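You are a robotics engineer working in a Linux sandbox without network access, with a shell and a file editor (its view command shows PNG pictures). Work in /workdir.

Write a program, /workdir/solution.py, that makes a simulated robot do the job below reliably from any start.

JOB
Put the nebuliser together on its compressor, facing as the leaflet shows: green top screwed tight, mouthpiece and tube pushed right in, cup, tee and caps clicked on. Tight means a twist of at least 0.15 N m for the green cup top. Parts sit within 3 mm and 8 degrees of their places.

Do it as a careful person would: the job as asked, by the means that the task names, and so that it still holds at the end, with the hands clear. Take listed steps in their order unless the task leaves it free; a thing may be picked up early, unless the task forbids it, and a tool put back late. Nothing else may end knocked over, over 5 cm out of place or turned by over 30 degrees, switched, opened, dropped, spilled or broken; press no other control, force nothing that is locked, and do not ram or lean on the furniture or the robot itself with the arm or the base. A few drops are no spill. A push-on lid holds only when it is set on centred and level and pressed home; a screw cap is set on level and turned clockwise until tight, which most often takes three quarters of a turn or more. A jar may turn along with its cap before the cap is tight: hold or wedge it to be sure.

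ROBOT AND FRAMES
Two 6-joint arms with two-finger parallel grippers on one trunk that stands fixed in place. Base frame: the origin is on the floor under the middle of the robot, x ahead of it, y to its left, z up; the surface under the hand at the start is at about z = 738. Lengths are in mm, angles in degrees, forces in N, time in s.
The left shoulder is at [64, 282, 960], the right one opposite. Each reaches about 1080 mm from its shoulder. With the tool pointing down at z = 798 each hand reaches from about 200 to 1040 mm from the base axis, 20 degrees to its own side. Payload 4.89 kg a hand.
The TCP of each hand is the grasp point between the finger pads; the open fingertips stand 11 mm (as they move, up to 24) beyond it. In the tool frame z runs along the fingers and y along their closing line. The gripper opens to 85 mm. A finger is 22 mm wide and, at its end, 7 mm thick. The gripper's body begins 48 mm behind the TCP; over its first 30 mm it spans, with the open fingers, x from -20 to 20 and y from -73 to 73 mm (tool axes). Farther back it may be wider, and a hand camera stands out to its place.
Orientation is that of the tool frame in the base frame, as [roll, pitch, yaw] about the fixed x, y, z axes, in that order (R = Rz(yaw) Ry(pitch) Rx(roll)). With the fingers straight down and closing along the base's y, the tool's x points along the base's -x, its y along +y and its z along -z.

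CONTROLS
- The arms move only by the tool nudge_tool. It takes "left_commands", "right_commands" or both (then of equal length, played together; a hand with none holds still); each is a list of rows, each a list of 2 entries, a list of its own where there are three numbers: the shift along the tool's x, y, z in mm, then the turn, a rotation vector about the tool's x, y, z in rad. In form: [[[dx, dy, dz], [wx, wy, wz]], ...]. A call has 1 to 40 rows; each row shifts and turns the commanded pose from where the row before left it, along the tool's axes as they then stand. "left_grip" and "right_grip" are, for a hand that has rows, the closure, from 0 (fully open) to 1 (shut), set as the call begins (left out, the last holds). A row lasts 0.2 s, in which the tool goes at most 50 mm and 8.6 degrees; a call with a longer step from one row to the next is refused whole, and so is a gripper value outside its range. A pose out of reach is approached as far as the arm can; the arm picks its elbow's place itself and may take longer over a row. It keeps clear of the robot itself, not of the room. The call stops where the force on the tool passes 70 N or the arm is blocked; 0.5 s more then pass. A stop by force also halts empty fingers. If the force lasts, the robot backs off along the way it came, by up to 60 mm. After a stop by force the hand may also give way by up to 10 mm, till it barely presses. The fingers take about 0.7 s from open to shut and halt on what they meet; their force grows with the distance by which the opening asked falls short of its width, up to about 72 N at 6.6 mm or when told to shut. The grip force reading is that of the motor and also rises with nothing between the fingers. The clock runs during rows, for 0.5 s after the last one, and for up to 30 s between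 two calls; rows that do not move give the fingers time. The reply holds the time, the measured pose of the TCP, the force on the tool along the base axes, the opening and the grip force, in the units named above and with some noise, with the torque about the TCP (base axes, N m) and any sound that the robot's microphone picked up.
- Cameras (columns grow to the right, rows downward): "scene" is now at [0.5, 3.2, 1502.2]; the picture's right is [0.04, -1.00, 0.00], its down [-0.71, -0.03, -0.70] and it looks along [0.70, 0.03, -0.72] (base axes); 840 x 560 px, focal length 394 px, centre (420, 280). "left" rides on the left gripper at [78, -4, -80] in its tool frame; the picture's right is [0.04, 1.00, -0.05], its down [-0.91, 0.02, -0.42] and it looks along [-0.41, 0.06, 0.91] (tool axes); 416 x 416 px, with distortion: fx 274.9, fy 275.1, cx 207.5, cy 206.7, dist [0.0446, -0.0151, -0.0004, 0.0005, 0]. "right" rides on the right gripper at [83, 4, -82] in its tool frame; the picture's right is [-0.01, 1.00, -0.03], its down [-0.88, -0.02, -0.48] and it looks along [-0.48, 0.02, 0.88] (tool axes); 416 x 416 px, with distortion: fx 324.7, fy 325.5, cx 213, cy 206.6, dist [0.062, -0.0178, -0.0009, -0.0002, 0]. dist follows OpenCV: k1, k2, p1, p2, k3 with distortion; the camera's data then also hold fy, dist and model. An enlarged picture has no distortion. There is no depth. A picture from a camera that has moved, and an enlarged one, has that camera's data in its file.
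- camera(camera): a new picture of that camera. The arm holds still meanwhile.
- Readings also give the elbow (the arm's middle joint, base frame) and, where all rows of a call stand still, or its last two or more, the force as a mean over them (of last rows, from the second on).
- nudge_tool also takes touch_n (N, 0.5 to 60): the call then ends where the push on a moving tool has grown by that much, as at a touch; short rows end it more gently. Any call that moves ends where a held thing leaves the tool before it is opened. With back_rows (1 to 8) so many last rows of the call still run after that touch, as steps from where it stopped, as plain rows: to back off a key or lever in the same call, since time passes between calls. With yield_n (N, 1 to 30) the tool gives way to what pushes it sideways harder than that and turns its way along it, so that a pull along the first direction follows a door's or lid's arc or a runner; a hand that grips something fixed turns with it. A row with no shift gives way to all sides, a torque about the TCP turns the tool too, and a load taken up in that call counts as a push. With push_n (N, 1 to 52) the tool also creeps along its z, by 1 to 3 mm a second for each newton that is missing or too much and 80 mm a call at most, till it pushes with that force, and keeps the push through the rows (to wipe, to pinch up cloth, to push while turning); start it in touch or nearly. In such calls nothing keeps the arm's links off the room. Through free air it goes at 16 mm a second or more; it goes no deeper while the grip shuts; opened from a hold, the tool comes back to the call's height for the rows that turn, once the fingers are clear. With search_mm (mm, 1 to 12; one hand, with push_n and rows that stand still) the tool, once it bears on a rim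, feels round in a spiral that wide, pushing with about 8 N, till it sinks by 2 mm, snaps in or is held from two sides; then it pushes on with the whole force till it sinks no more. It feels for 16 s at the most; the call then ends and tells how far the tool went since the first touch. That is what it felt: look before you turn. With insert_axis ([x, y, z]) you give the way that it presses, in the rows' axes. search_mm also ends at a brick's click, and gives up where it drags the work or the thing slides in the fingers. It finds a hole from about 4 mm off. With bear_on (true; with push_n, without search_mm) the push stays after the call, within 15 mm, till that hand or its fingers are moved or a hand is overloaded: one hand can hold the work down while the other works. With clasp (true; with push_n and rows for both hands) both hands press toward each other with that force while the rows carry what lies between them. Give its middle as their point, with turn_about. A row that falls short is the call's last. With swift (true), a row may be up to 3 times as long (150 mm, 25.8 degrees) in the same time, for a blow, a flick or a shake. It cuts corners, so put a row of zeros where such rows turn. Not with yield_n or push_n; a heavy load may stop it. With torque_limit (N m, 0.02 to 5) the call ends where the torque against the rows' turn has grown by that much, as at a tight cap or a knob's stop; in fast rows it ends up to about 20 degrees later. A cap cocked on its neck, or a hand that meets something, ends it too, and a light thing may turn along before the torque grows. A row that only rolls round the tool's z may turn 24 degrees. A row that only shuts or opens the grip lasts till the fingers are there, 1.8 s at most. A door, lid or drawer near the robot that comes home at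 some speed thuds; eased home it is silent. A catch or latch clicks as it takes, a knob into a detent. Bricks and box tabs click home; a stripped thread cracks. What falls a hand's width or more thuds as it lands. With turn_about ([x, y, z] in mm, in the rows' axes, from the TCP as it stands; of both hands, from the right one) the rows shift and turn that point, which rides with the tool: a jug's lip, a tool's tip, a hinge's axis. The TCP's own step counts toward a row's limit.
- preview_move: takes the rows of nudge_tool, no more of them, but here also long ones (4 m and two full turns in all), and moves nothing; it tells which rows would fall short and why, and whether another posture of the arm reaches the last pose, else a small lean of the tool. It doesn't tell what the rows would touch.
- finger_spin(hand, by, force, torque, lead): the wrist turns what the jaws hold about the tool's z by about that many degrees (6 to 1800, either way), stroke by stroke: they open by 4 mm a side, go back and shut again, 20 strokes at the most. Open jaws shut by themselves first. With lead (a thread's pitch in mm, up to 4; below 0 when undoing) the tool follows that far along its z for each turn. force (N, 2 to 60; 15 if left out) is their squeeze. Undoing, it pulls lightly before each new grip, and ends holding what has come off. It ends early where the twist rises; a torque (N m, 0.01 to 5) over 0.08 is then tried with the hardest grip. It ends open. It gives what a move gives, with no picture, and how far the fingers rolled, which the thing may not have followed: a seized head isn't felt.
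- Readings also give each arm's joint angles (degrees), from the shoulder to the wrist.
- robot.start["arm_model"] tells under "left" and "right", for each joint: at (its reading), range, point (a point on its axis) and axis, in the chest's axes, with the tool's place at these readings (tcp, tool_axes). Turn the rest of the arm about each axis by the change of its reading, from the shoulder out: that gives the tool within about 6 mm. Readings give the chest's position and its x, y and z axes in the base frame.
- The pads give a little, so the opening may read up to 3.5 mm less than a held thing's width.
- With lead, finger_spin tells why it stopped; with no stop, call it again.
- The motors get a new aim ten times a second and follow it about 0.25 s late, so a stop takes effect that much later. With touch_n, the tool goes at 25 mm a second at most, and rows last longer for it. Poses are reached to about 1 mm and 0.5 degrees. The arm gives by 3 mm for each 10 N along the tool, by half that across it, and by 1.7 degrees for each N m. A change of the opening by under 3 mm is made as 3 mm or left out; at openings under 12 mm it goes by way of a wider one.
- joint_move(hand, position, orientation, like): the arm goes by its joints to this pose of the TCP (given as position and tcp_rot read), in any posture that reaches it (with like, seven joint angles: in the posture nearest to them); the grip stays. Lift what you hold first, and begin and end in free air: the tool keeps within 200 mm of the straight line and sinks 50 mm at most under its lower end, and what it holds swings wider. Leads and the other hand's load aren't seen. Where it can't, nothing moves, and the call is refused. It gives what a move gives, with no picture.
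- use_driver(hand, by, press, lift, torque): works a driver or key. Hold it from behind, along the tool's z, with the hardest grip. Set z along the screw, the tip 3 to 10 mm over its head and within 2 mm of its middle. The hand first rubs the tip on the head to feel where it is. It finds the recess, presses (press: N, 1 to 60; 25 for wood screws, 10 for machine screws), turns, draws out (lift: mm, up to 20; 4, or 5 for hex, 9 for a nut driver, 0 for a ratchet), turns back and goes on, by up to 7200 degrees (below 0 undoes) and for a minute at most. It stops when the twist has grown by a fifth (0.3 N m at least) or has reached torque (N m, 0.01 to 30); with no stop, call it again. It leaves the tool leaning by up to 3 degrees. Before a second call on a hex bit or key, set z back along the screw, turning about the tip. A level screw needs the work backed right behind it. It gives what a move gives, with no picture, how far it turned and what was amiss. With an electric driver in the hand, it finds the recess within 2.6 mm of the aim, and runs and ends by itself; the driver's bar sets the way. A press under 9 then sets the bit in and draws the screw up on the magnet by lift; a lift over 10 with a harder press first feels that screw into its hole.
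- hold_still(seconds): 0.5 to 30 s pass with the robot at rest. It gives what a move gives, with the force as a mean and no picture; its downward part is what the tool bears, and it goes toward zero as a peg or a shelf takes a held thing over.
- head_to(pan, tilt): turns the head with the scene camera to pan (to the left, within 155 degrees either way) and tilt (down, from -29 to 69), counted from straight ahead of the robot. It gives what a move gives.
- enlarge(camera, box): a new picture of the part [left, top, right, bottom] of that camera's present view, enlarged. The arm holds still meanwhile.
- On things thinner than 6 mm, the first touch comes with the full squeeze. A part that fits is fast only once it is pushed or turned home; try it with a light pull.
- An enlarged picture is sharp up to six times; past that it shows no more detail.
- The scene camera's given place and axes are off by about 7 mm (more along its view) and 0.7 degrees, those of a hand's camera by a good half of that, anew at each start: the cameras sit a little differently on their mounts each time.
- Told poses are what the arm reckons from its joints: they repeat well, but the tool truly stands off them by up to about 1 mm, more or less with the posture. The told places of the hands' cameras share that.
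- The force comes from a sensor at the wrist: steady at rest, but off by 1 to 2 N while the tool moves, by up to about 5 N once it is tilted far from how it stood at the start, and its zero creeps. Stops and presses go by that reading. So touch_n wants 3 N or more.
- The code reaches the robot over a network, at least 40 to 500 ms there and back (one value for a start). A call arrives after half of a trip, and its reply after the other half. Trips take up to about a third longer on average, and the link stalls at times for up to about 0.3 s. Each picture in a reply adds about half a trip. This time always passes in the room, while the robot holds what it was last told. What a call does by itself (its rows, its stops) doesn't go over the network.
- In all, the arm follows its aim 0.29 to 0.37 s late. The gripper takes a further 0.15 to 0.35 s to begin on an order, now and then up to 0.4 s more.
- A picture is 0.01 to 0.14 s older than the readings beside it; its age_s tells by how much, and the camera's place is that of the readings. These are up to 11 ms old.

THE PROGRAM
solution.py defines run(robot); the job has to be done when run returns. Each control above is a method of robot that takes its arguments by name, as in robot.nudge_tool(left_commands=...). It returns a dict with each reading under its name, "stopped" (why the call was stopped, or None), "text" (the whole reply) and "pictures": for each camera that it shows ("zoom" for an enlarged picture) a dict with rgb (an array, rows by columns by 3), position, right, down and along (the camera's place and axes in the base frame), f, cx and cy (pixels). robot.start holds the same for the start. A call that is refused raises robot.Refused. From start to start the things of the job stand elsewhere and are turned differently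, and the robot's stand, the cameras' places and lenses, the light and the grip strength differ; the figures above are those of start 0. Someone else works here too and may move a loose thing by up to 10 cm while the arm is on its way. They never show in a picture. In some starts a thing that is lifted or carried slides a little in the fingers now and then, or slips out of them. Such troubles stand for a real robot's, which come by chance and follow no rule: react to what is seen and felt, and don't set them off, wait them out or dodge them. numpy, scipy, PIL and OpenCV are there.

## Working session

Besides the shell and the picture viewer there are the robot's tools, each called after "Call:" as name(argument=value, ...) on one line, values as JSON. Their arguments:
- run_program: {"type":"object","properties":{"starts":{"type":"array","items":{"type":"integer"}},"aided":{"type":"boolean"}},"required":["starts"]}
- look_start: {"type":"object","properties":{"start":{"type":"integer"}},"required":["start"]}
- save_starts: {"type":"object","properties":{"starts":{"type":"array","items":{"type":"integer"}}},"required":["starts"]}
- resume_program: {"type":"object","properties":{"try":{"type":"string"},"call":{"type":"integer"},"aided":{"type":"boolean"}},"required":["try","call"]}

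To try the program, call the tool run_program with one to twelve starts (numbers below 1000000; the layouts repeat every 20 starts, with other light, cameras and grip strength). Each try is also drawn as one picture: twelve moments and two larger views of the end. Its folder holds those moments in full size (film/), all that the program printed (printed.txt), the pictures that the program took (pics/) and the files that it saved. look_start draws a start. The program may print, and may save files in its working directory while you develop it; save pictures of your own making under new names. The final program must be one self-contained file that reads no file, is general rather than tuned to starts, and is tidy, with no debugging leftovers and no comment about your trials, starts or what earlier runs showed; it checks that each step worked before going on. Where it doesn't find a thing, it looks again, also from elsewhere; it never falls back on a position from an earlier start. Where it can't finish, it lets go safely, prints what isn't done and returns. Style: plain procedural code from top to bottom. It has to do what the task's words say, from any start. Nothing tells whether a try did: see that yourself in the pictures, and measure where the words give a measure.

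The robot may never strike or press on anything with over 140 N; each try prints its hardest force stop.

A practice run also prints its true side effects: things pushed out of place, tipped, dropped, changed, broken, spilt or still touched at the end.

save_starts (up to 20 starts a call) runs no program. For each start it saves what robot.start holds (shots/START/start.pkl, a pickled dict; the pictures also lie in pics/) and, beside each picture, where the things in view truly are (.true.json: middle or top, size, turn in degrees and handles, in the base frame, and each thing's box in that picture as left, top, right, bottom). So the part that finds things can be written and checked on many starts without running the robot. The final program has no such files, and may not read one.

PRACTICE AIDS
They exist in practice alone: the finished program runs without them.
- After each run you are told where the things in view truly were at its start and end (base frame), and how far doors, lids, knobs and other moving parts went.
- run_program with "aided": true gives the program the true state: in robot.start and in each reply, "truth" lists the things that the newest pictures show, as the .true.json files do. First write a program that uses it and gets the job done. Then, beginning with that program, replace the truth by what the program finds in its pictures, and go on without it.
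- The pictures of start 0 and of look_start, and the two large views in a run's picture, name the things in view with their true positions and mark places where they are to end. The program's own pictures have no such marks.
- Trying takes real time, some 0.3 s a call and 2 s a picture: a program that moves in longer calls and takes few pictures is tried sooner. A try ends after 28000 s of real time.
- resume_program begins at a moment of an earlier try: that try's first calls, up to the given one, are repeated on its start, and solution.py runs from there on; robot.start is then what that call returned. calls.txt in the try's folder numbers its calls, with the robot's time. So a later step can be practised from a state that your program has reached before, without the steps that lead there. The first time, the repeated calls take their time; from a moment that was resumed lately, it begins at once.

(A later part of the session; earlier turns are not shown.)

View /tmp/m.png

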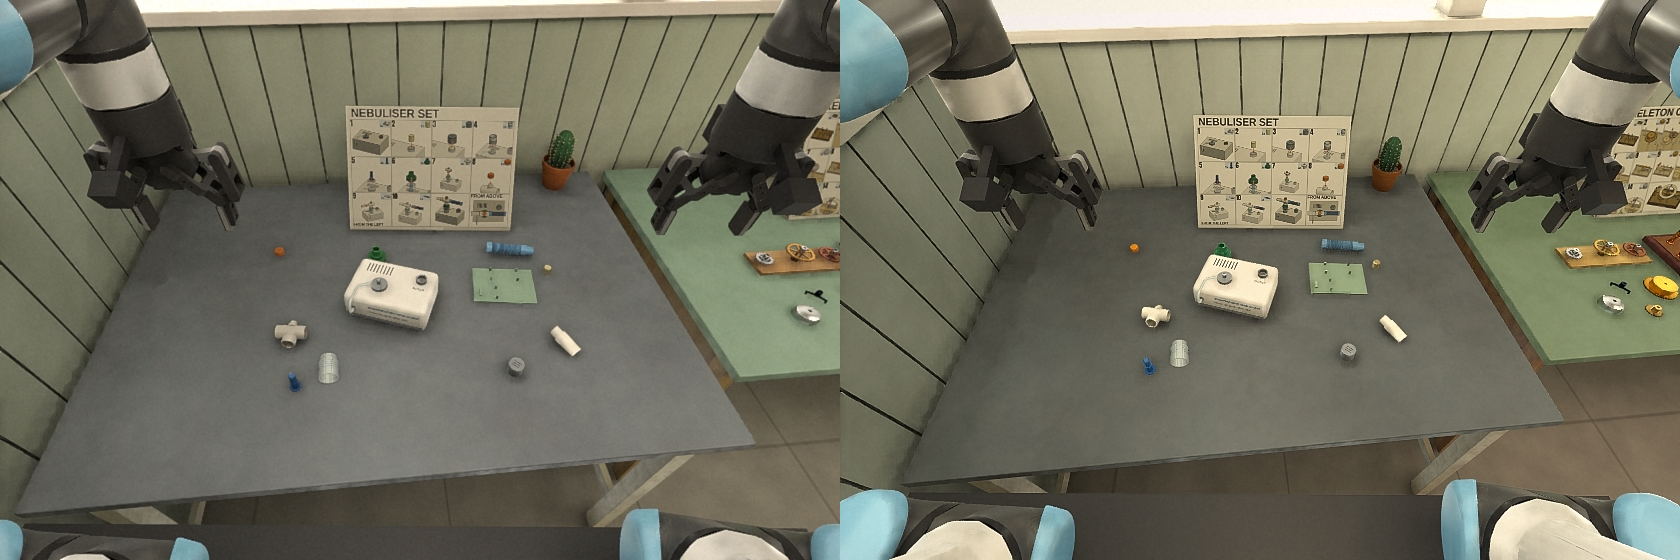

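```bash
cd /workdir && wc -l dev/p*.py && cat dev/p0_head.py
```

```text
  188 dev/p0_head.py
  340 dev/p1_arm.py
  264 dev/p2_fit.py
  407 dev/p3_find.py
  512 dev/p4_hand.py
  101 dev/p5_run.py
 1812 total
"""Put the nebuliser together on its compressor, in the leaflet's order.

The head's camera finds the things roughly, and the hands' cameras measure them by fitting their shapes to edges.
Each part is then turned the right way up, put on by feel and looked at; a step that fails is tried again after
a new look round. run, at the end of the file, holds the order of the work.

Lengths are in mm and angles in degrees. A pose is a pair (position, rotation matrix).
"""
from contextlib import suppress
from itertools import product

import cv2
import numpy as np
from scipy import ndimage
from scipy.spatial.transform import Rotation

HANDS = ('left', 'right')
SIDE = {'left': 1, 'right': -1}
OTHER = {'left': 'right', 'right': 'left'}
EX, EY, UP = np.eye(3)
FULL_GAP = 85.2

# The steps in order. For each part: the height of its seat over the compressor's top, how far it slides on,
# and how much of that way may be left when a light push is stopped.
SEATS = {'filter': (0, 9.4, 2.5), 'cover': (0, 20.4, 3.5), 'cup': (8.4, 11.4, 3.5), 'baffle': (25.6, 31.4, 2.5),
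         'top': (48.2, 22, 6), 'tee': (69, 17.1, 3.5), 'cap': (119.7, 8.8, 3.5),
         'mouthpiece': (100.6, 17.5, 12), 'tube': (100.6, 17.5, 12)}
SIDEWAYS = {'mouthpiece': -1, 'tube': 1}  # which way they point along the compressor
CLICKING = ('cover', 'cup', 'tee', 'cap')
FACING = ('cover', 'tee', 'mouthpiece')  # the others may sit turned any way
ROLLING = ('cover', 'mouthpiece')  # those of them that can roll between the fingers
TIGHT = 0.45  # N m
FIRM = 57  # N, the hardest push for a click or a fit
CHANCES = 3  # how often a grip may fail before it is given up

# How a part may be held: closing line (None for any across its axis), width, and the ends of the line to cover.
HOLDS = {'filter': [(None, 17.6, UP, UP * 19.3)], 'cover': [(None, 32.2, UP * 3, UP * 23)],
         'cup': [(None, 39, UP * 12.4, UP * 44)], 'baffle': [(None, 13.2, UP * 20, UP * 42.7)],
         'top': [(None, 46.6, UP * 0, UP * 12.9)], 'cap': [(None, 22.4, UP * 0, UP * 12.6)],
         'tee': [(EY, 28.6, UP * 3, UP * 25), (EX, 62.2, UP * 19, UP * 44), (UP, 58.3, [-7, 0, 29], [7, 0, 29])],
         'mouthpiece': [(EX, 27.4, UP * 22, UP * 54), (None, 26.4, UP * 18, UP * 29)],
         'tube': [(None, 26, UP * 24, UP * 84)]}
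SUNK = {'filter': 9.4, 'baffle': 31.4}  # how much of a seated part the fingers can't get at

# Sections (height, radius) of the round parts at scale 1, from the end that goes on first.
SECTIONS = {
    'filter': [(0, 0), (0, 7.7), (1.1, 8.8), (19.3, 8.8), (20.4, 7.7), (20.4, 0)],
    'cover': [(0, 13.2), (0, 16.1), (23.2, 16.1), (24.2, 15.1), (24.2, 0), (21, 0), (21, 13.2)],
    'cup': [(0, 5.5), (0, 16.4), (12.4, 16.4), (12.4, 19.5), (48.6, 19.5), (48.6, 16.6), (16.2, 16.6),
            (16.2, 3.9), (37.4, 3.9), (37.4, 0), (12, 0), (12, 5.5)],
    'baffle': [(0, 4.4), (0, 11.6), (2.2, 11.6), (2.2, 7.15), (22.6, 7.15), (22.6, 6.6), (42.7, 6.6),
               (44.6, 4.7), (44.6, 0), (22, 0), (22, 4.4)],
    'top': [(0, 20), (0, 23.3), (12.9, 23.3), (12.9, 15.4), (20.7, 15.4), (20.7, 10.7), (37.2, 10.7),
            (37.9, 10), (37.9, 8.2), (9.5, 8.2), (9.5, 20)],
    'tee': [(0, 13), (0, 14.4), (17.6, 14.4), (17.6, 13.6), (24, 13.4), (24, 0), (17, 0), (17, 11), (2, 11)],
    'cap': [(0, 8.3), (0, 11.2), (11.3, 11.2), (12.6, 9.9), (12.6, 0), (9, 0), (9, 8.3)],
    'mouthpiece': [(0, 8.6), (0, 9.9), (0.8, 10.7), (17.6, 10.7), (17.6, 13.2), (29.5, 13.2), (48, 14.2),
                   (66.3, 13.6), (66.3, 11.9), (29.5, 8.6)],
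    'tube': [(0, 8.8), (0, 9.9), (0.8, 10.7), (17.4, 10.7), (17.4, 13.2), (31.1, 13.2), (31.1, 12.9),
             (105, 12.9), (105, 13.2), (116.8, 13.2), (116.8, 11.5)],
}
TEE_PEG = [(41, 0), (41, 10.7), (49.5, 10.7), (49.5, 7.8), (57.3, 7.8), (58.3, 6.8), (58.3, 0)]
TEE_PIPE = [(-31.1, 13), (-31.1, 14.15), (31.1, 14.15), (31.1, 13), (29, 11), (-29, 11)]
TEE_PIPE_HEIGHT = 31.6
PIPE_WIDTH = 28.3
SQUEEZED = {'filter': (0.9, 0.9, 1)}  # how soft parts shrink in the fingers
CUP_MARKS = (21.3, 26.3, 31.3)
BILL = ([29.5, 48, 66.3], [1, 0.62, 0.45])  # how the mouthpiece flattens along its length

# The compressor's origin is on its top under the air spigot, with x toward the filter's end.
SPIGOT = [(0, 0), (0, 18.4), (7.8, 18.4), (7.8, 4.7), (18.8, 4.7), (19.8, 3.7), (19.8, 0)]
SOCKET = [(0, 9.2), (0, 12.5), (9.4, 12.5), (9.4, 10.4), (8.2, 9.2)]
SOCKET_AT = np.array([84.75, 39.0, 0])
CASE_MIDDLE = np.array([26.0, 13.0, -35.0])
CASE_HALF = np.array([92.6, 63.4, 35.0])
RACK_HALF = np.array([73.0, 53.5, 1.5])
RACK_PEGS = [(-29.5, 46), (-29.5, 14.5), (34.5, 46), (34.5, 14.5), (-20.3, -13.5), (-20.3, -44.5)]
RACK_HEIGHT = 16.6
RACK_BAR = (np.array([-58.5, -29, 6]), np.array([3.2, 10, 6]))

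# Level rectangles (middle, half size) that show as edges: vents, slots, and the rack's plate and bar.
FRAMES = {'compressor': [((-42.5 + 7.8 * i, 48.75, 0), (1.4, 12.65, 0)) for i in range(8)],
          'cover': [((0, y, 24.2), (7.9, 0.8, 0)) for y in (-4.9, 0, 4.9)],
          'rack': [(UP * 2 * RACK_HALF, RACK_HALF), (RACK_BAR[0] + UP * RACK_BAR[1], RACK_BAR[1])]}

# Colours against the table's, as logarithms: brightness, red over green, blue over green.
COLOURS = {'cap': (0.1, 0.45, -0.53), 'top': (-0.43, -0.45, -0.34), 'baffle': (-0.43, -0.33, 0.35),
           'tube': (0.05, -0.22, 0.19), 'filter': (0.2, 0.06, -0.25), 'tee': (0.55, 0.05, -0.055),
           'mouthpiece': (0.58, 0.05, -0.055), 'cup': (0.45, -0.02, -0.015), 'cover': (0.15, 0.01, 0),
           'rack': (0.4, -0.1, -0.13)}
# How far each part may be tipped about its x axis when it lies loose, and how far some may then be rolled.
RESTING = {'filter': (0, 90), 'cover': (0, 90, 180), 'cup': (0, 90, 180), 'baffle': (0, 97, 180),
           'top': (0, 90, 117, 180), 'tee': (0, 91, 101, 180), 'cap': (0, 90, 180),
           'mouthpiece': (0, 78, 90, 101, 110), 'tube': (0, 82, 90, 98, 180)}
ROLLED = {'tee': (90,), 'mouthpiece': (45, 90, 135)}

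LEVEL = [0.01, 0.01, 1e4, 1e4, 1e4, 0.01]  # for fits in which a thing may only slide and turn on its level
PINCHED = [0.1, 1, 30, 3, 3, 1]  # likewise, in the tool's axes, for a thing that the fingers have just closed on
SLID = [0.1, 30, 0.3, 30, 2, 30]  # and for one that has slid between them
SEATED = [30, 30, 0.01, 30, 30, 0.01]  # and, in its own axes, for one that is on its seat
FINE = (1.5, 1, 0.7, 0.5, 0.35)  # how far from its edges a fit looks, round by round
COARSE = (6, 6, 5, 4, 3, 2) + FINE
CELL = 2.0
GRID = np.stack(np.meshgrid(np.arange(200, 1302, CELL), np.arange(-900, 900, CELL), 0, indexing='ij'), -1)[:, :, 0]

job = {}  # all that is known about the robot and the things at the moment


class Setback(Exception):
    """A step didn't work as meant."""


# ---------------------------------------------------------------- geometry

def norm(v):
    return np.linalg.norm(v, axis=-1)


def unit(v):
    return v / (norm(v)[..., None] + 1e-12)


def rotation(vector):
    return Rotation.from_rotvec(vector).as_matrix()


def turn(axis, degrees):
    return rotation(np.asarray(axis) * np.radians(degrees))


def rotvec(R):
    return Rotation.from_matrix(R).as_rotvec()


def angle(a, b):
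    return np.degrees(np.arctan2(norm(np.cross(a, b)), np.dot(a, b)))


def swing(a, b):
    """The shortest rotation that takes direction a to direction b."""
    axis = np.cross(a, b)
    return turn(unit(axis if norm(axis) > 1e-6 else np.cross(a, [0.6, 0.8, 0])), angle(a, b))


def compose(a, b):
    return a[0] + a[1] @ b[0], a[1] @ b[1]


def inverse(a):
    return -a[1].T @ a[0], a[1].T


def shifted(pose, by):
    return pose[0] + by, pose[1]


def apart(a, b):
    """How far two poses are from each other, with a degree counting as a mm."""
    return norm(a[0] - b[0]) + np.degrees(norm(rotvec(a[1].T @ b[1])))


def tool_axes(along, closing):
    z = unit(along)
    y = unit(closing - z * (closing @ z))
    return np.array([np.cross(y, z), y, z]).T


def pointing_down(yaw=0.0, lean=0.0):
    """Fingers down, then leant to point forward, then turned about the vertical."""
    return turn(UP, yaw) @ turn(EY, -lean) @ np.diag([-1.0, 1, -1])


def block(middle, axes, half, radius=0.0):
    """A box, with its edges along z rounded outward by radius."""
    return np.asarray(middle, float), axes, np.asarray(half, float), radius


def grown(solids, by):
    return [(middle, axes, half + by, radius) for middle, axes, half, radius in solids]


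def block_distance(solid, points):
    middle, axes, half, radius = solid
    q = np.abs((points - middle) @ axes) - half
    side = norm(np.maximum(q[..., :2], 0)) + np.minimum(q[..., :2].max(-1), 0) - radius
    return np.hypot(np.maximum(side, 0), np.maximum(q[..., 2], 0)) + np.minimum(np.maximum(side, q[..., 2]), 0)
```

```bash
cd /workdir && cat dev/p3_find.py
```

```text
# ---------------------------------------------------------------- finding things

def overview():
    """One sharp picture of the whole table, joined from enlarged ones, with both arms drawn back."""
    for hand in HANDS:
        rest(hand)
    whole = call('camera', camera='scene')['pictures']['scene']
    left, top, width, height, zoom = 105, 165, 210, 140, 4
    rows = []
    for v in (top, top + height):
        tiles = []
        for u in (left, left + width, left + 2 * width):
            tile = call('enlarge', camera='scene', box=[u, v, u + width, v + height])['pictures']['zoom']['rgb']
            tiles.append(tile * np.float32(whole['rgb'][v:v + height, u:u + width].mean() / tile.mean()))
        rows.append(np.hstack(tiles))
    rgb = np.vstack(rows)
    return as_shot('scene', dict(whole, rgb=rgb * (85 / np.median(rgb)), f=whole['f'] * zoom,
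                                 cx=(whole['cx'] - left) * zoom, cy=(whole['cy'] - top) * zoom))


def covered(shot, solids):
    """The pixels that the hands and these blocks cover."""
    C, A = camera_pose(shot)
    mask = np.zeros(shot['rgb'].shape[:2], np.uint8)
    hands = [block(ball[:3], A, [0, 0, 0], ball[3] + 8) for ball in shot['balls'] if (ball[:3] - C) @ A[:, 2] > 45]
    corners = np.array([(x, y, z) for x in (-1, 1) for y in (-1, 1) for z in (-1, 1)])
    ring = np.array([turn(UP, a) @ EX for a in range(0, 360, 30)])
    for middle, axes, half, radius in hands + solids:
        points = middle + (corners[:, None] * half + ring * radius).reshape(-1, 3) @ axes.T
        cv2.fillConvexPoly(mask, cv2.convexHull(np.clip(project(shot, points), -9000, 9000).astype(np.int32)), 1)
    return mask


def on_table(points):
    """How far inside the table's edges points lie."""
    return -block_distance(job['table top'], points)


def colour_at(shot, pixels):
    return sample(shot['log'], pixels) @ np.array([[1 / 3, 1, 0], [1 / 3, -1, -1], [1 / 3, 0, 1]], np.float32)


def plan_view(shot, height, solids=()):
    """A picture as seen from straight above on a level: each cell's colour against the table's, and if it is seen."""
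    pixels = project(shot, GRID + UP * (job['table'] + height))
    inside = ((pixels > 1) & (pixels < np.array(shot['rgb'].shape[1::-1]) - 2)).all(-1)
    seen = inside & (sample(covered(shot, list(solids)), pixels) == 0)
    colour = colour_at(shot, pixels)
    if shot['camera'] not in job['table colour']:
        job['table colour'][shot['camera']] = np.median(colour[seen & (on_table(GRID) > 0)], axis=0)
    return colour - job['table colour'][shot['camera']], seen


def likeness(colour, name):
    """How well colours match a thing's; a deeper shade of its tint matches, too."""
    brightness, tint = COLOURS[name][0], np.array(COLOURS[name][1:])
    deeper = np.maximum(norm(colour[..., 1:]) / max(1.2 * norm(tint), 0.3), 1)[..., None]
    off = np.hypot((colour[..., 0] - brightness) / 0.3,
                   norm(colour[..., 1:] / deeper - tint) / (0.025 + 0.3 * norm(tint)))
    return np.exp(-off ** 2 / (2 if job['fussy'] else 5))


def place_pattern(cells, patches, yaws, height):
    """The level pose in which patches (weight, x, y, half x, half y, rounding) gather most from cells, and how well."""
    reach = int(max(np.hypot(abs(x) + a, abs(y) + b) + r for _, x, y, a, b, r in patches) / CELL) + 1
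    steps = np.arange(-reach, reach + 1) * CELL
    around = np.stack(np.meshgrid(steps, steps, 0, indexing='ij'), -1)[:, :, 0]
    pattern = sum(weight * (block_distance(block((x, y, 0), np.eye(3), (a, b, 1), r), around) < 0)
                  for weight, x, y, a, b, r in patches).astype(np.float32)
    results = []
    for yaw in yaws:
        turned = cv2.warpAffine(pattern, cv2.getRotationMatrix2D((reach, reach), float(yaw), 1), pattern.shape)
        sums = cv2.filter2D(cells.astype(np.float32), -1, turned, borderType=cv2.BORDER_CONSTANT)
        place = GRID.reshape(-1, 3)[sums.argmax()] + UP * (job['table'] + height)
        results.append(((place, turn(UP, yaw)), sums.max() / np.abs(pattern).sum()))
    return max(results, key=lambda result: result[1])


def contrast(shot, channel, enough, solids=()):
    """A plan view from -1 to 1 of where a cell has less or more of a colour than the cells round it."""
    colour, seen = plan_view(shot, 0, solids)
    near, wide = (ndimage.gaussian_filter(colour[..., channel], blur / CELL) for blur in (3, 14))
    return np.clip((near - wide) / enough, -1, 1) * seen


def find_leaflet(shot):
    """The leaflet, from its bright foot on the table; only the first picture, which has both ends, centres it."""
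    case = blocks_of('compressor', job['poses']['compressor'])[:1] if 'compressor' in job['poses'] else []
    patches = [patch for half in (190, 205, 220, 235) for patch in ((1, 6, 0, 6, half, 0), (-1, -10, 0, 10, half, 0))]
    cells = contrast(shot, 0, 0.06, grown(case, 8)) * (on_table(GRID) > 40)
    (P, R), match = place_pattern(cells, patches, range(-20, 21), 0)
    if match > 0.35:
        if 'leaflet' in job['room']:
            P = P + R[:, 1] * ((job['room']['leaflet'][0] - P) @ R[:, 1])
        R = R @ turn(EY, 35)
        job['room']['leaflet'] = block(P + R @ [2, 0, 176], R, [4, 235, 180])


def find_room(shot):
    """The table, which is bluer than all round it, the walls beside it, the potted plant and the leaflet."""
    patches = [(sign, 0, 612 - 12 * sign, 400, 11, 0) for sign in (1, -1)]
    patches += [(sign / 3, 0, 20 * sign - 625, 400, 19, 0) for sign in (1, -1)]
    patches += [(sign, 12 * sign - 428, 0, 11, 550, 0) for sign in (1, -1)]
    (P, R), _ = place_pattern(contrast(shot, 2, 0.008), patches, range(-15, 16), 0)
    job['table top'] = block(P, R, [425, 612, 2000])
    job['room']['table'] = block(P - UP * 50, R, [1500, 1500, 50])
    job['room']['side wall'] = block(P + R @ [0, 712, 0], R, [1500, 100, 900])
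    job['room']['back wall'] = block(P + R @ [525, 0, 0], R, [100, 1500, 900])
    colour, seen = plan_view(shot, 30)
    (P, R), match = place_pattern((colour[..., 1] > 0.22) & seen & (on_table(GRID) > 0), [(1, 0, 0, 0, 0, 45)], [0], 30)
    if match > 0.35:
        job['room']['plant'] = block(P + UP * 90, R, [0, 0, 120], 62)
    job['room'].pop('leaflet', None)
    if not job['in place']:
        with suppress(Setback):
            move_compressor(spot_compressor(shot))
    find_leaflet(shot)


def spot_compressor(shot):
    """The compressor's pose from the dark marks on its white top."""
    s = job['scale']
    x, y = CASE_MIDDLE[:2] * s
    patches = [(1.5, x, y, 82 * s, 53 * s, 8), (-0.5, x, y, 98 * s, 69 * s, 8), (-3, 0, 0, 0, 0, 18 * s),
               (-6, *SOCKET_AT[:2] * s, 0, 0, 13 * s), (-1, -15 * s, 49 * s, 29 * s, 13 * s, 0)]
    height = 2 * CASE_HALF[2] * s
    colour, seen = plan_view(shot, height + 5)
    if 'leaflet' in job['room']:
        middle, axes, half, _ = job['room']['leaflet']
        depth, aside, _ = np.moveaxis((GRID + UP * job['table'] - middle) @ axes, -1, 0)
        seen &= (depth < 0) | (np.abs(aside) > half[1] + 40)
    white = (colour[..., 0] > 0.22) & (colour[..., 1] - 0.5 * np.abs(colour[..., 2]) > -0.09)
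    cells = np.where(white, 1, -1) * seen * (on_table(GRID) > 0)
    (P, R), match = place_pattern(cells, patches, range(0, 360, 3), height)
    if match < 0.3:
        raise Setback('the compressor is not seen')
    return P, R


def nearer_hand(point):
    return 'left' if point[1] > 0 else 'right'


def wide_view(point):
    hand = nearer_hand(point)
    rest(OTHER[hand])
    return look_from(hand, np.r_[point[:2], job['table']], 480, 0, -15, 400)


def lookouts():
    """Places to look down on for what the head doesn't see: round the compressor, then all over the table."""
    P, R = job['table top'][:2]
    places = [P + R @ [x, y, 0] for x in (120, -180) for y in (0, 330, -330)]
    if 'compressor' in job['poses']:
        return [on_compressor(*CASE_MIDDLE) + turn(UP, a) @ EX * 130 for a in (0, 90, -90)] + places
    return places


def search_compressor(scene):
    for point in [None] + lookouts():
        with suppress(Setback):
            return spot_compressor(scene if point is None else wide_view(point))
    raise Setback('the compressor is not found')


def find_compressor(scene):
    """Find the compressor, and take pictures of its top from all round with both hands' cameras."""
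    move_compressor(search_compressor(scene))
    shots = []
    for hand in HANDS:
        rest(OTHER[hand])
        move_compressor(spot_compressor(look_from(hand, on_compressor(25, 25, 0), 420, 0, -20, 380)))
        shots.append(close_up(hand, on_compressor(25, 25, 0), 210))
        shots += [look_from(hand, on_compressor(25, 25, 0), 190, *view)
                  for view in ((-80, -10, 170), (0, 30, 190), (80, 15, 330))]
        rest(hand)
    return shots


def measure_compressor(scene):
    """Measure the compressor, which also gives the kit's scale, the table's height and the hand cameras' errors."""
    job['scale'], job['camera error'] = 1.0, {camera: np.zeros(6) for camera in job['lens']}
    spreads = [7] * 5 + [5] * 4 + [3] * 4 + [2, 2, 1.5, 1.5, 1, 1, 0.7, 0.5, 0.4, 0.4]
    if calibrate(find_compressor(scene), spreads) < 0.5:
        raise Setback('the compressor is not measured well')
    job['table'], job['in place'] = on_compressor(0, 0, -2 * CASE_HALF[2])[2], True


def correct_head(scene):
    """Make the head's camera agree with the hands' on where the compressor is."""
    C, A = camera_pose(scene)
    with suppress(Setback):
        error = swing(spot_compressor(scene)[0] - C, job['poses']['compressor'][0] - C)
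        job['camera error']['scene'][3:] += rotvec(error) @ A


def edge_maps(shot, point, half):
    """How strong the edges are in eight directions round a point, at a pixel a mm."""
    per_mm = shot['f'] / norm(point - camera_pose(shot)[0])
    steps = np.arange(-half, half + 1) * per_mm
    pixels = project(shot, point) + np.stack(np.meshgrid(steps, steps), -1)
    down, right = np.gradient(sample(cv2.GaussianBlur(shot['log'], (0, 0), 0.4 * per_mm), pixels), axis=(0, 1))
    rise = np.array([norm(right * np.cos(a) + down * np.sin(a)) for a in np.arange(8) * np.pi / 8])
    rise = np.maximum(rise - 1.5 * np.roll(rise, 4, 0), 0)
    return ndimage.gaussian_filter(rise / (rise + 0.06), (0, 0.8, 0.8)), pixels[0, 0], per_mm


def points_of(name, pose):
    return job['shapes'][name]['rims'][:, 0] @ pose[1].T * job['scale'] + pose[0]


def set_on(name, R, point):
    """The pose of a part that rests with its middle over point."""
    P = point - middle_of(name, (0, R))
    return P + UP * (point[2] - points_of(name, (P, R))[:, 2].min()), R


def resting_turns(name):
    every = {'tube': 5, 'mouthpiece': 8}.get(name, 12)
    for tip, roll in [(tip, 0) for tip in RESTING[name]] + [(90, roll) for roll in ROLLED.get(name, ())]:
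        yaws = range(0, 360, every) if tip % 180 else range(0, 180, every) if name in FACING else [0]
        yield from (turn(UP, yaw) @ turn(EX, tip) @ turn(UP, roll) for yaw in yaws)


def colour_share(name, pose, shots):
    middle = middle_of(name, pose)
    points = middle + (points_of(name, pose) - middle) * 0.75
    return np.mean([likeness(colour_at(shot, project(shot, points)[None]) - job['table colour'][shot['camera']], name)
                    for shot in shots])


def recognise(name, shots, point, reach):
    """The pose of a part that rests within reach of point, and the share of its edges that the pictures show."""
    maps = [edge_maps(shot, point, int(reach + size_of(name)[0] + 25)) for shot in shots]
    steps = np.arange(-reach, reach + 1, 1.5)
    offsets = np.stack(np.meshgrid(steps, steps, (0, 4)[:len(shots)]), -1).reshape(-1, 3)
    guesses = []
    for R in resting_turns(name):
        P, score = set_on(name, R, point)[0], 0
        for shot, (strength, corner, per_mm) in zip(shots, maps):
            X, T, weight = (a[::2] for a in outline(job['shapes'][name], (camera_pose(shot)[0] - P) @ R / job['scale']))
            X = X @ R.T * job['scale'] + P
            along = project(shot, X + T @ R.T) - project(shot, X)
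            direction = np.round(np.arctan2(along[:, 0], -along[:, 1]) * 8 / np.pi).astype(int) % 8
            stride = [1, strength.shape[2]]
            cells = np.round((project(shot, X) - corner) / per_mm).astype(int) @ stride + direction * strength[0].size
            moves = np.round((project(shot, point + offsets) - project(shot, point)) / per_mm).astype(int) @ stride
            score = score + strength.take(moves[:, None] + cells, mode='clip') @ weight / (weight.sum() + 10)
        guesses.append((score.max(), (P + offsets[score.argmax()], R)))
    fits = [fit(name, pose, shots, firm=np.full(6, 0.01) if len(shots) > 1 else LEVEL)
            for _, pose in sorted(guesses, key=lambda guess: -guess[0])[:3 * len(shots)]]
    pose, share = max(fits, key=lambda result: result[1])
    return pose, share * min(colour_share(name, pose, shots) / 0.25, 1)


def candidates(name, shot):
    """The places on the table where a picture has edges and the part's colour, the likeliest first."""
    length, radius = size_of(name)
    colour, seen = plan_view(shot, 14, grown(obstacles((name, 'rack', 'table', 'side wall', 'back wall')), 3))
    seen &= on_table(GRID) > 15
    edges = np.minimum(norm(np.concatenate(np.gradient(colour, axis=(0, 1)), -1)) / 0.1, 1) ** 2 * seen
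    blur = 0.3 * np.sqrt(2 * radius * length) / CELL
    score = (ndimage.gaussian_filter(likeness(colour, name) * seen, blur)
             * np.minimum(ndimage.gaussian_filter(edges, blur), 0.5))
    for _ in range(6):
        point = GRID.reshape(-1, 3)[score.argmax()]
        if score.max() < 0.03:
            break
        score[norm(GRID - point) < length / 2 + 15] = 0
        yield point + UP * job['table']


def two_views(hand, point, width, lean=0):
    rest(OTHER[hand])
    first = look_from(hand, point, width, -50, lean, 190)
    return [first, look_from(hand, point, width, 45, lean, 190, [first])]


def foot_of(name, pose):
    return np.r_[middle_of(name, pose)[:2], points_of(name, pose)[:, 2].min()]


def straightened(name, pose):
    """A nearly upright pose made quite so."""
    axis = pose[1][:, 2]
    if abs(axis[2]) < 0.996:
        return pose
    R = swing(axis, UP * np.sign(axis[2])) @ pose[1]
    return middle_of(name, pose) - middle_of(name, (0, R)), R


def examine(name, point, reach):
    """Look closely for a part near point, and note its pose if it is there."""
    length, radius = size_of(name)
    for hand in (nearer_hand(point), OTHER[nearer_hand(point)]):
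        with suppress(Setback):
            shots = two_views(hand, point + UP * 15, np.hypot(length, 2 * radius) + 2 * reach + 15)
            pose, share = recognise(name, shots, point, reach)
            if share > 0.57:
                job['poses'][name] = straightened(name, pose)
            return share > 0.57
    return False


def locate(name, shot):
    sightings = sorted((recognise(name, [shot], point, 12 + size_of(name)[0] / 4) for point in candidates(name, shot)),
                       key=lambda sighting: -sighting[1])
    return any(share > 0.25 and examine(name, foot_of(name, pose), 18) for pose, share in sightings[:3])


def find_rack(scene):
    a, b = RACK_HALF[:2] * job['scale']
    patches = [(2, 0, 0, a, b, 0), (-1, 0, 0, a + 10, b + 10, 0)]
    colour, seen = plan_view(scene, 3)
    cells = np.where(likeness(colour, 'rack') > 0.3, 1, -1) * seen * (on_table(GRID) > 30)
    (P, R), match = place_pattern(cells, patches, range(0, 180, 2), 0)
    if match < 0.25:
        return
    shots = two_views(nearer_hand(P), P, 220)
    guesses = [(P + UP * lift, R @ turn(UP, yaw)) for yaw, lift in ((0, 0), (180, 0), (0, RACK_HEIGHT - 3))]
    spreads = (12, 12, 8, 8, 5, 5, 3, 2, 1, 0.7, 0.5)
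    (P, R), _ = max((fit('rack', pose, shots, spreads, LEVEL) for pose in guesses), key=lambda result: result[1])
    job['poses']['rack'] = (P + UP * 3, R @ turn(EX, 180)) if P[2] > job['table'] + 5 else (P, R)


def take_stock(scene):
    """Find each loose part, or make sure that it still lies where it did."""
    missing = []
    for name in (name for name in COLOURS if name in SEATS and name not in job['done']):
        if name in job['poses']:
            point = foot_of(name, job['poses'][name])
            if started(name) or recognise(name, [scene], point, 20)[1] > 0.55 or examine(name, point, 18):
                continue
            del job['poses'][name]
        if not locate(name, scene):
            missing.append(name)
    for point in lookouts():
        if missing:
            with suppress(Setback):
                shot = wide_view(point)
                missing = [name for name in missing if not locate(name, shot)]
    for name in missing:
        examine(name, on_compressor(*CASE_MIDDLE[:2], 0), 85)


def on_compressor(*point):
    P, R = job['poses']['compressor']
    return P + R @ point * job['scale']


def move_compressor(pose):
    """Note a new pose of the compressor, and move what sits on it along."""
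    for name in [name for name in SEATS if started(name)]:
        job['poses'][name] = compose(pose, compose(inverse(job['poses']['compressor']), job['poses'][name]))
    job['poses']['compressor'] = pose


def faces_so(pose, shots):
    """Whether the vents and the filter lie as this pose of the compressor has them; its round tower fits any turn."""
    terms = [edge_terms('compressor', pose, shot, FINE[-1]) for shot in shots]
    X, _, _, sure, weight = map(np.concatenate, zip(*terms))
    weight = weight * (norm((X - pose[0])[:, :2]) > 30) * (X[:, 2] < pose[0][2] + 35)
    return sure @ weight + 10 > (0.47 if job['fussy'] else 0.3) * weight.sum()


def follow_compressor(shots):
    """Measure the compressor anew, together with what sits on it."""
    job['shapes']['compressor'] = make_shape('compressor', [name for name in SEATS if started(name)])
    pose, share = max((fit('compressor', job['poses']['compressor'], shots, spreads, LEVEL)
                       for spreads in (FINE, (3, 3, 2, 2) + FINE, COARSE)), key=lambda result: result[1])
    job['in place'] = share > 0.45 and faces_so(pose, shots)
    if not job['in place']:
        raise Setback('the compressor is not where it was')
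    move_compressor(pose)


def check_compressor(scene):
    """See from well above that the compressor still stands where it did, and else find it anew."""
    point = on_compressor(20, 10, 30)
    if job['in place']:
        with suppress(Setback):
            follow_compressor([look_from(nearer_hand(point), point, 220, 0, -10, 330)])
    if not job['in place']:
        follow_compressor(find_compressor(scene))


def compressor_view(hand):
    """A picture of the compressor past the part that this hand holds."""
    shot = close_up(hand, on_compressor(25, 20, 25) if 'tee' not in job['done'] else on_compressor(10, 8, 70), 210)
    return dict(shot, balls=np.vstack([shot['balls'], load_balls(hand, tool_pose(hand))]))


def seat_of(name):
    P, R = local_seat(name)
    return compose(job['poses']['compressor'], (P * job['scale'], R))


def on_seat(name, pose):
    P, R = compose(inverse(seat_of(name)), pose)
    return norm(P[:2]) < 4 and -12 < P[2] < SEATS[name][1] - 2 and angle(R[:, 2], UP) < 9


def started(name):
    """Whether a part sits on its seat, at least part of the way."""
    return name in job['done'] or name in job['poses'] and on_seat(name, job['poses'][name])
```

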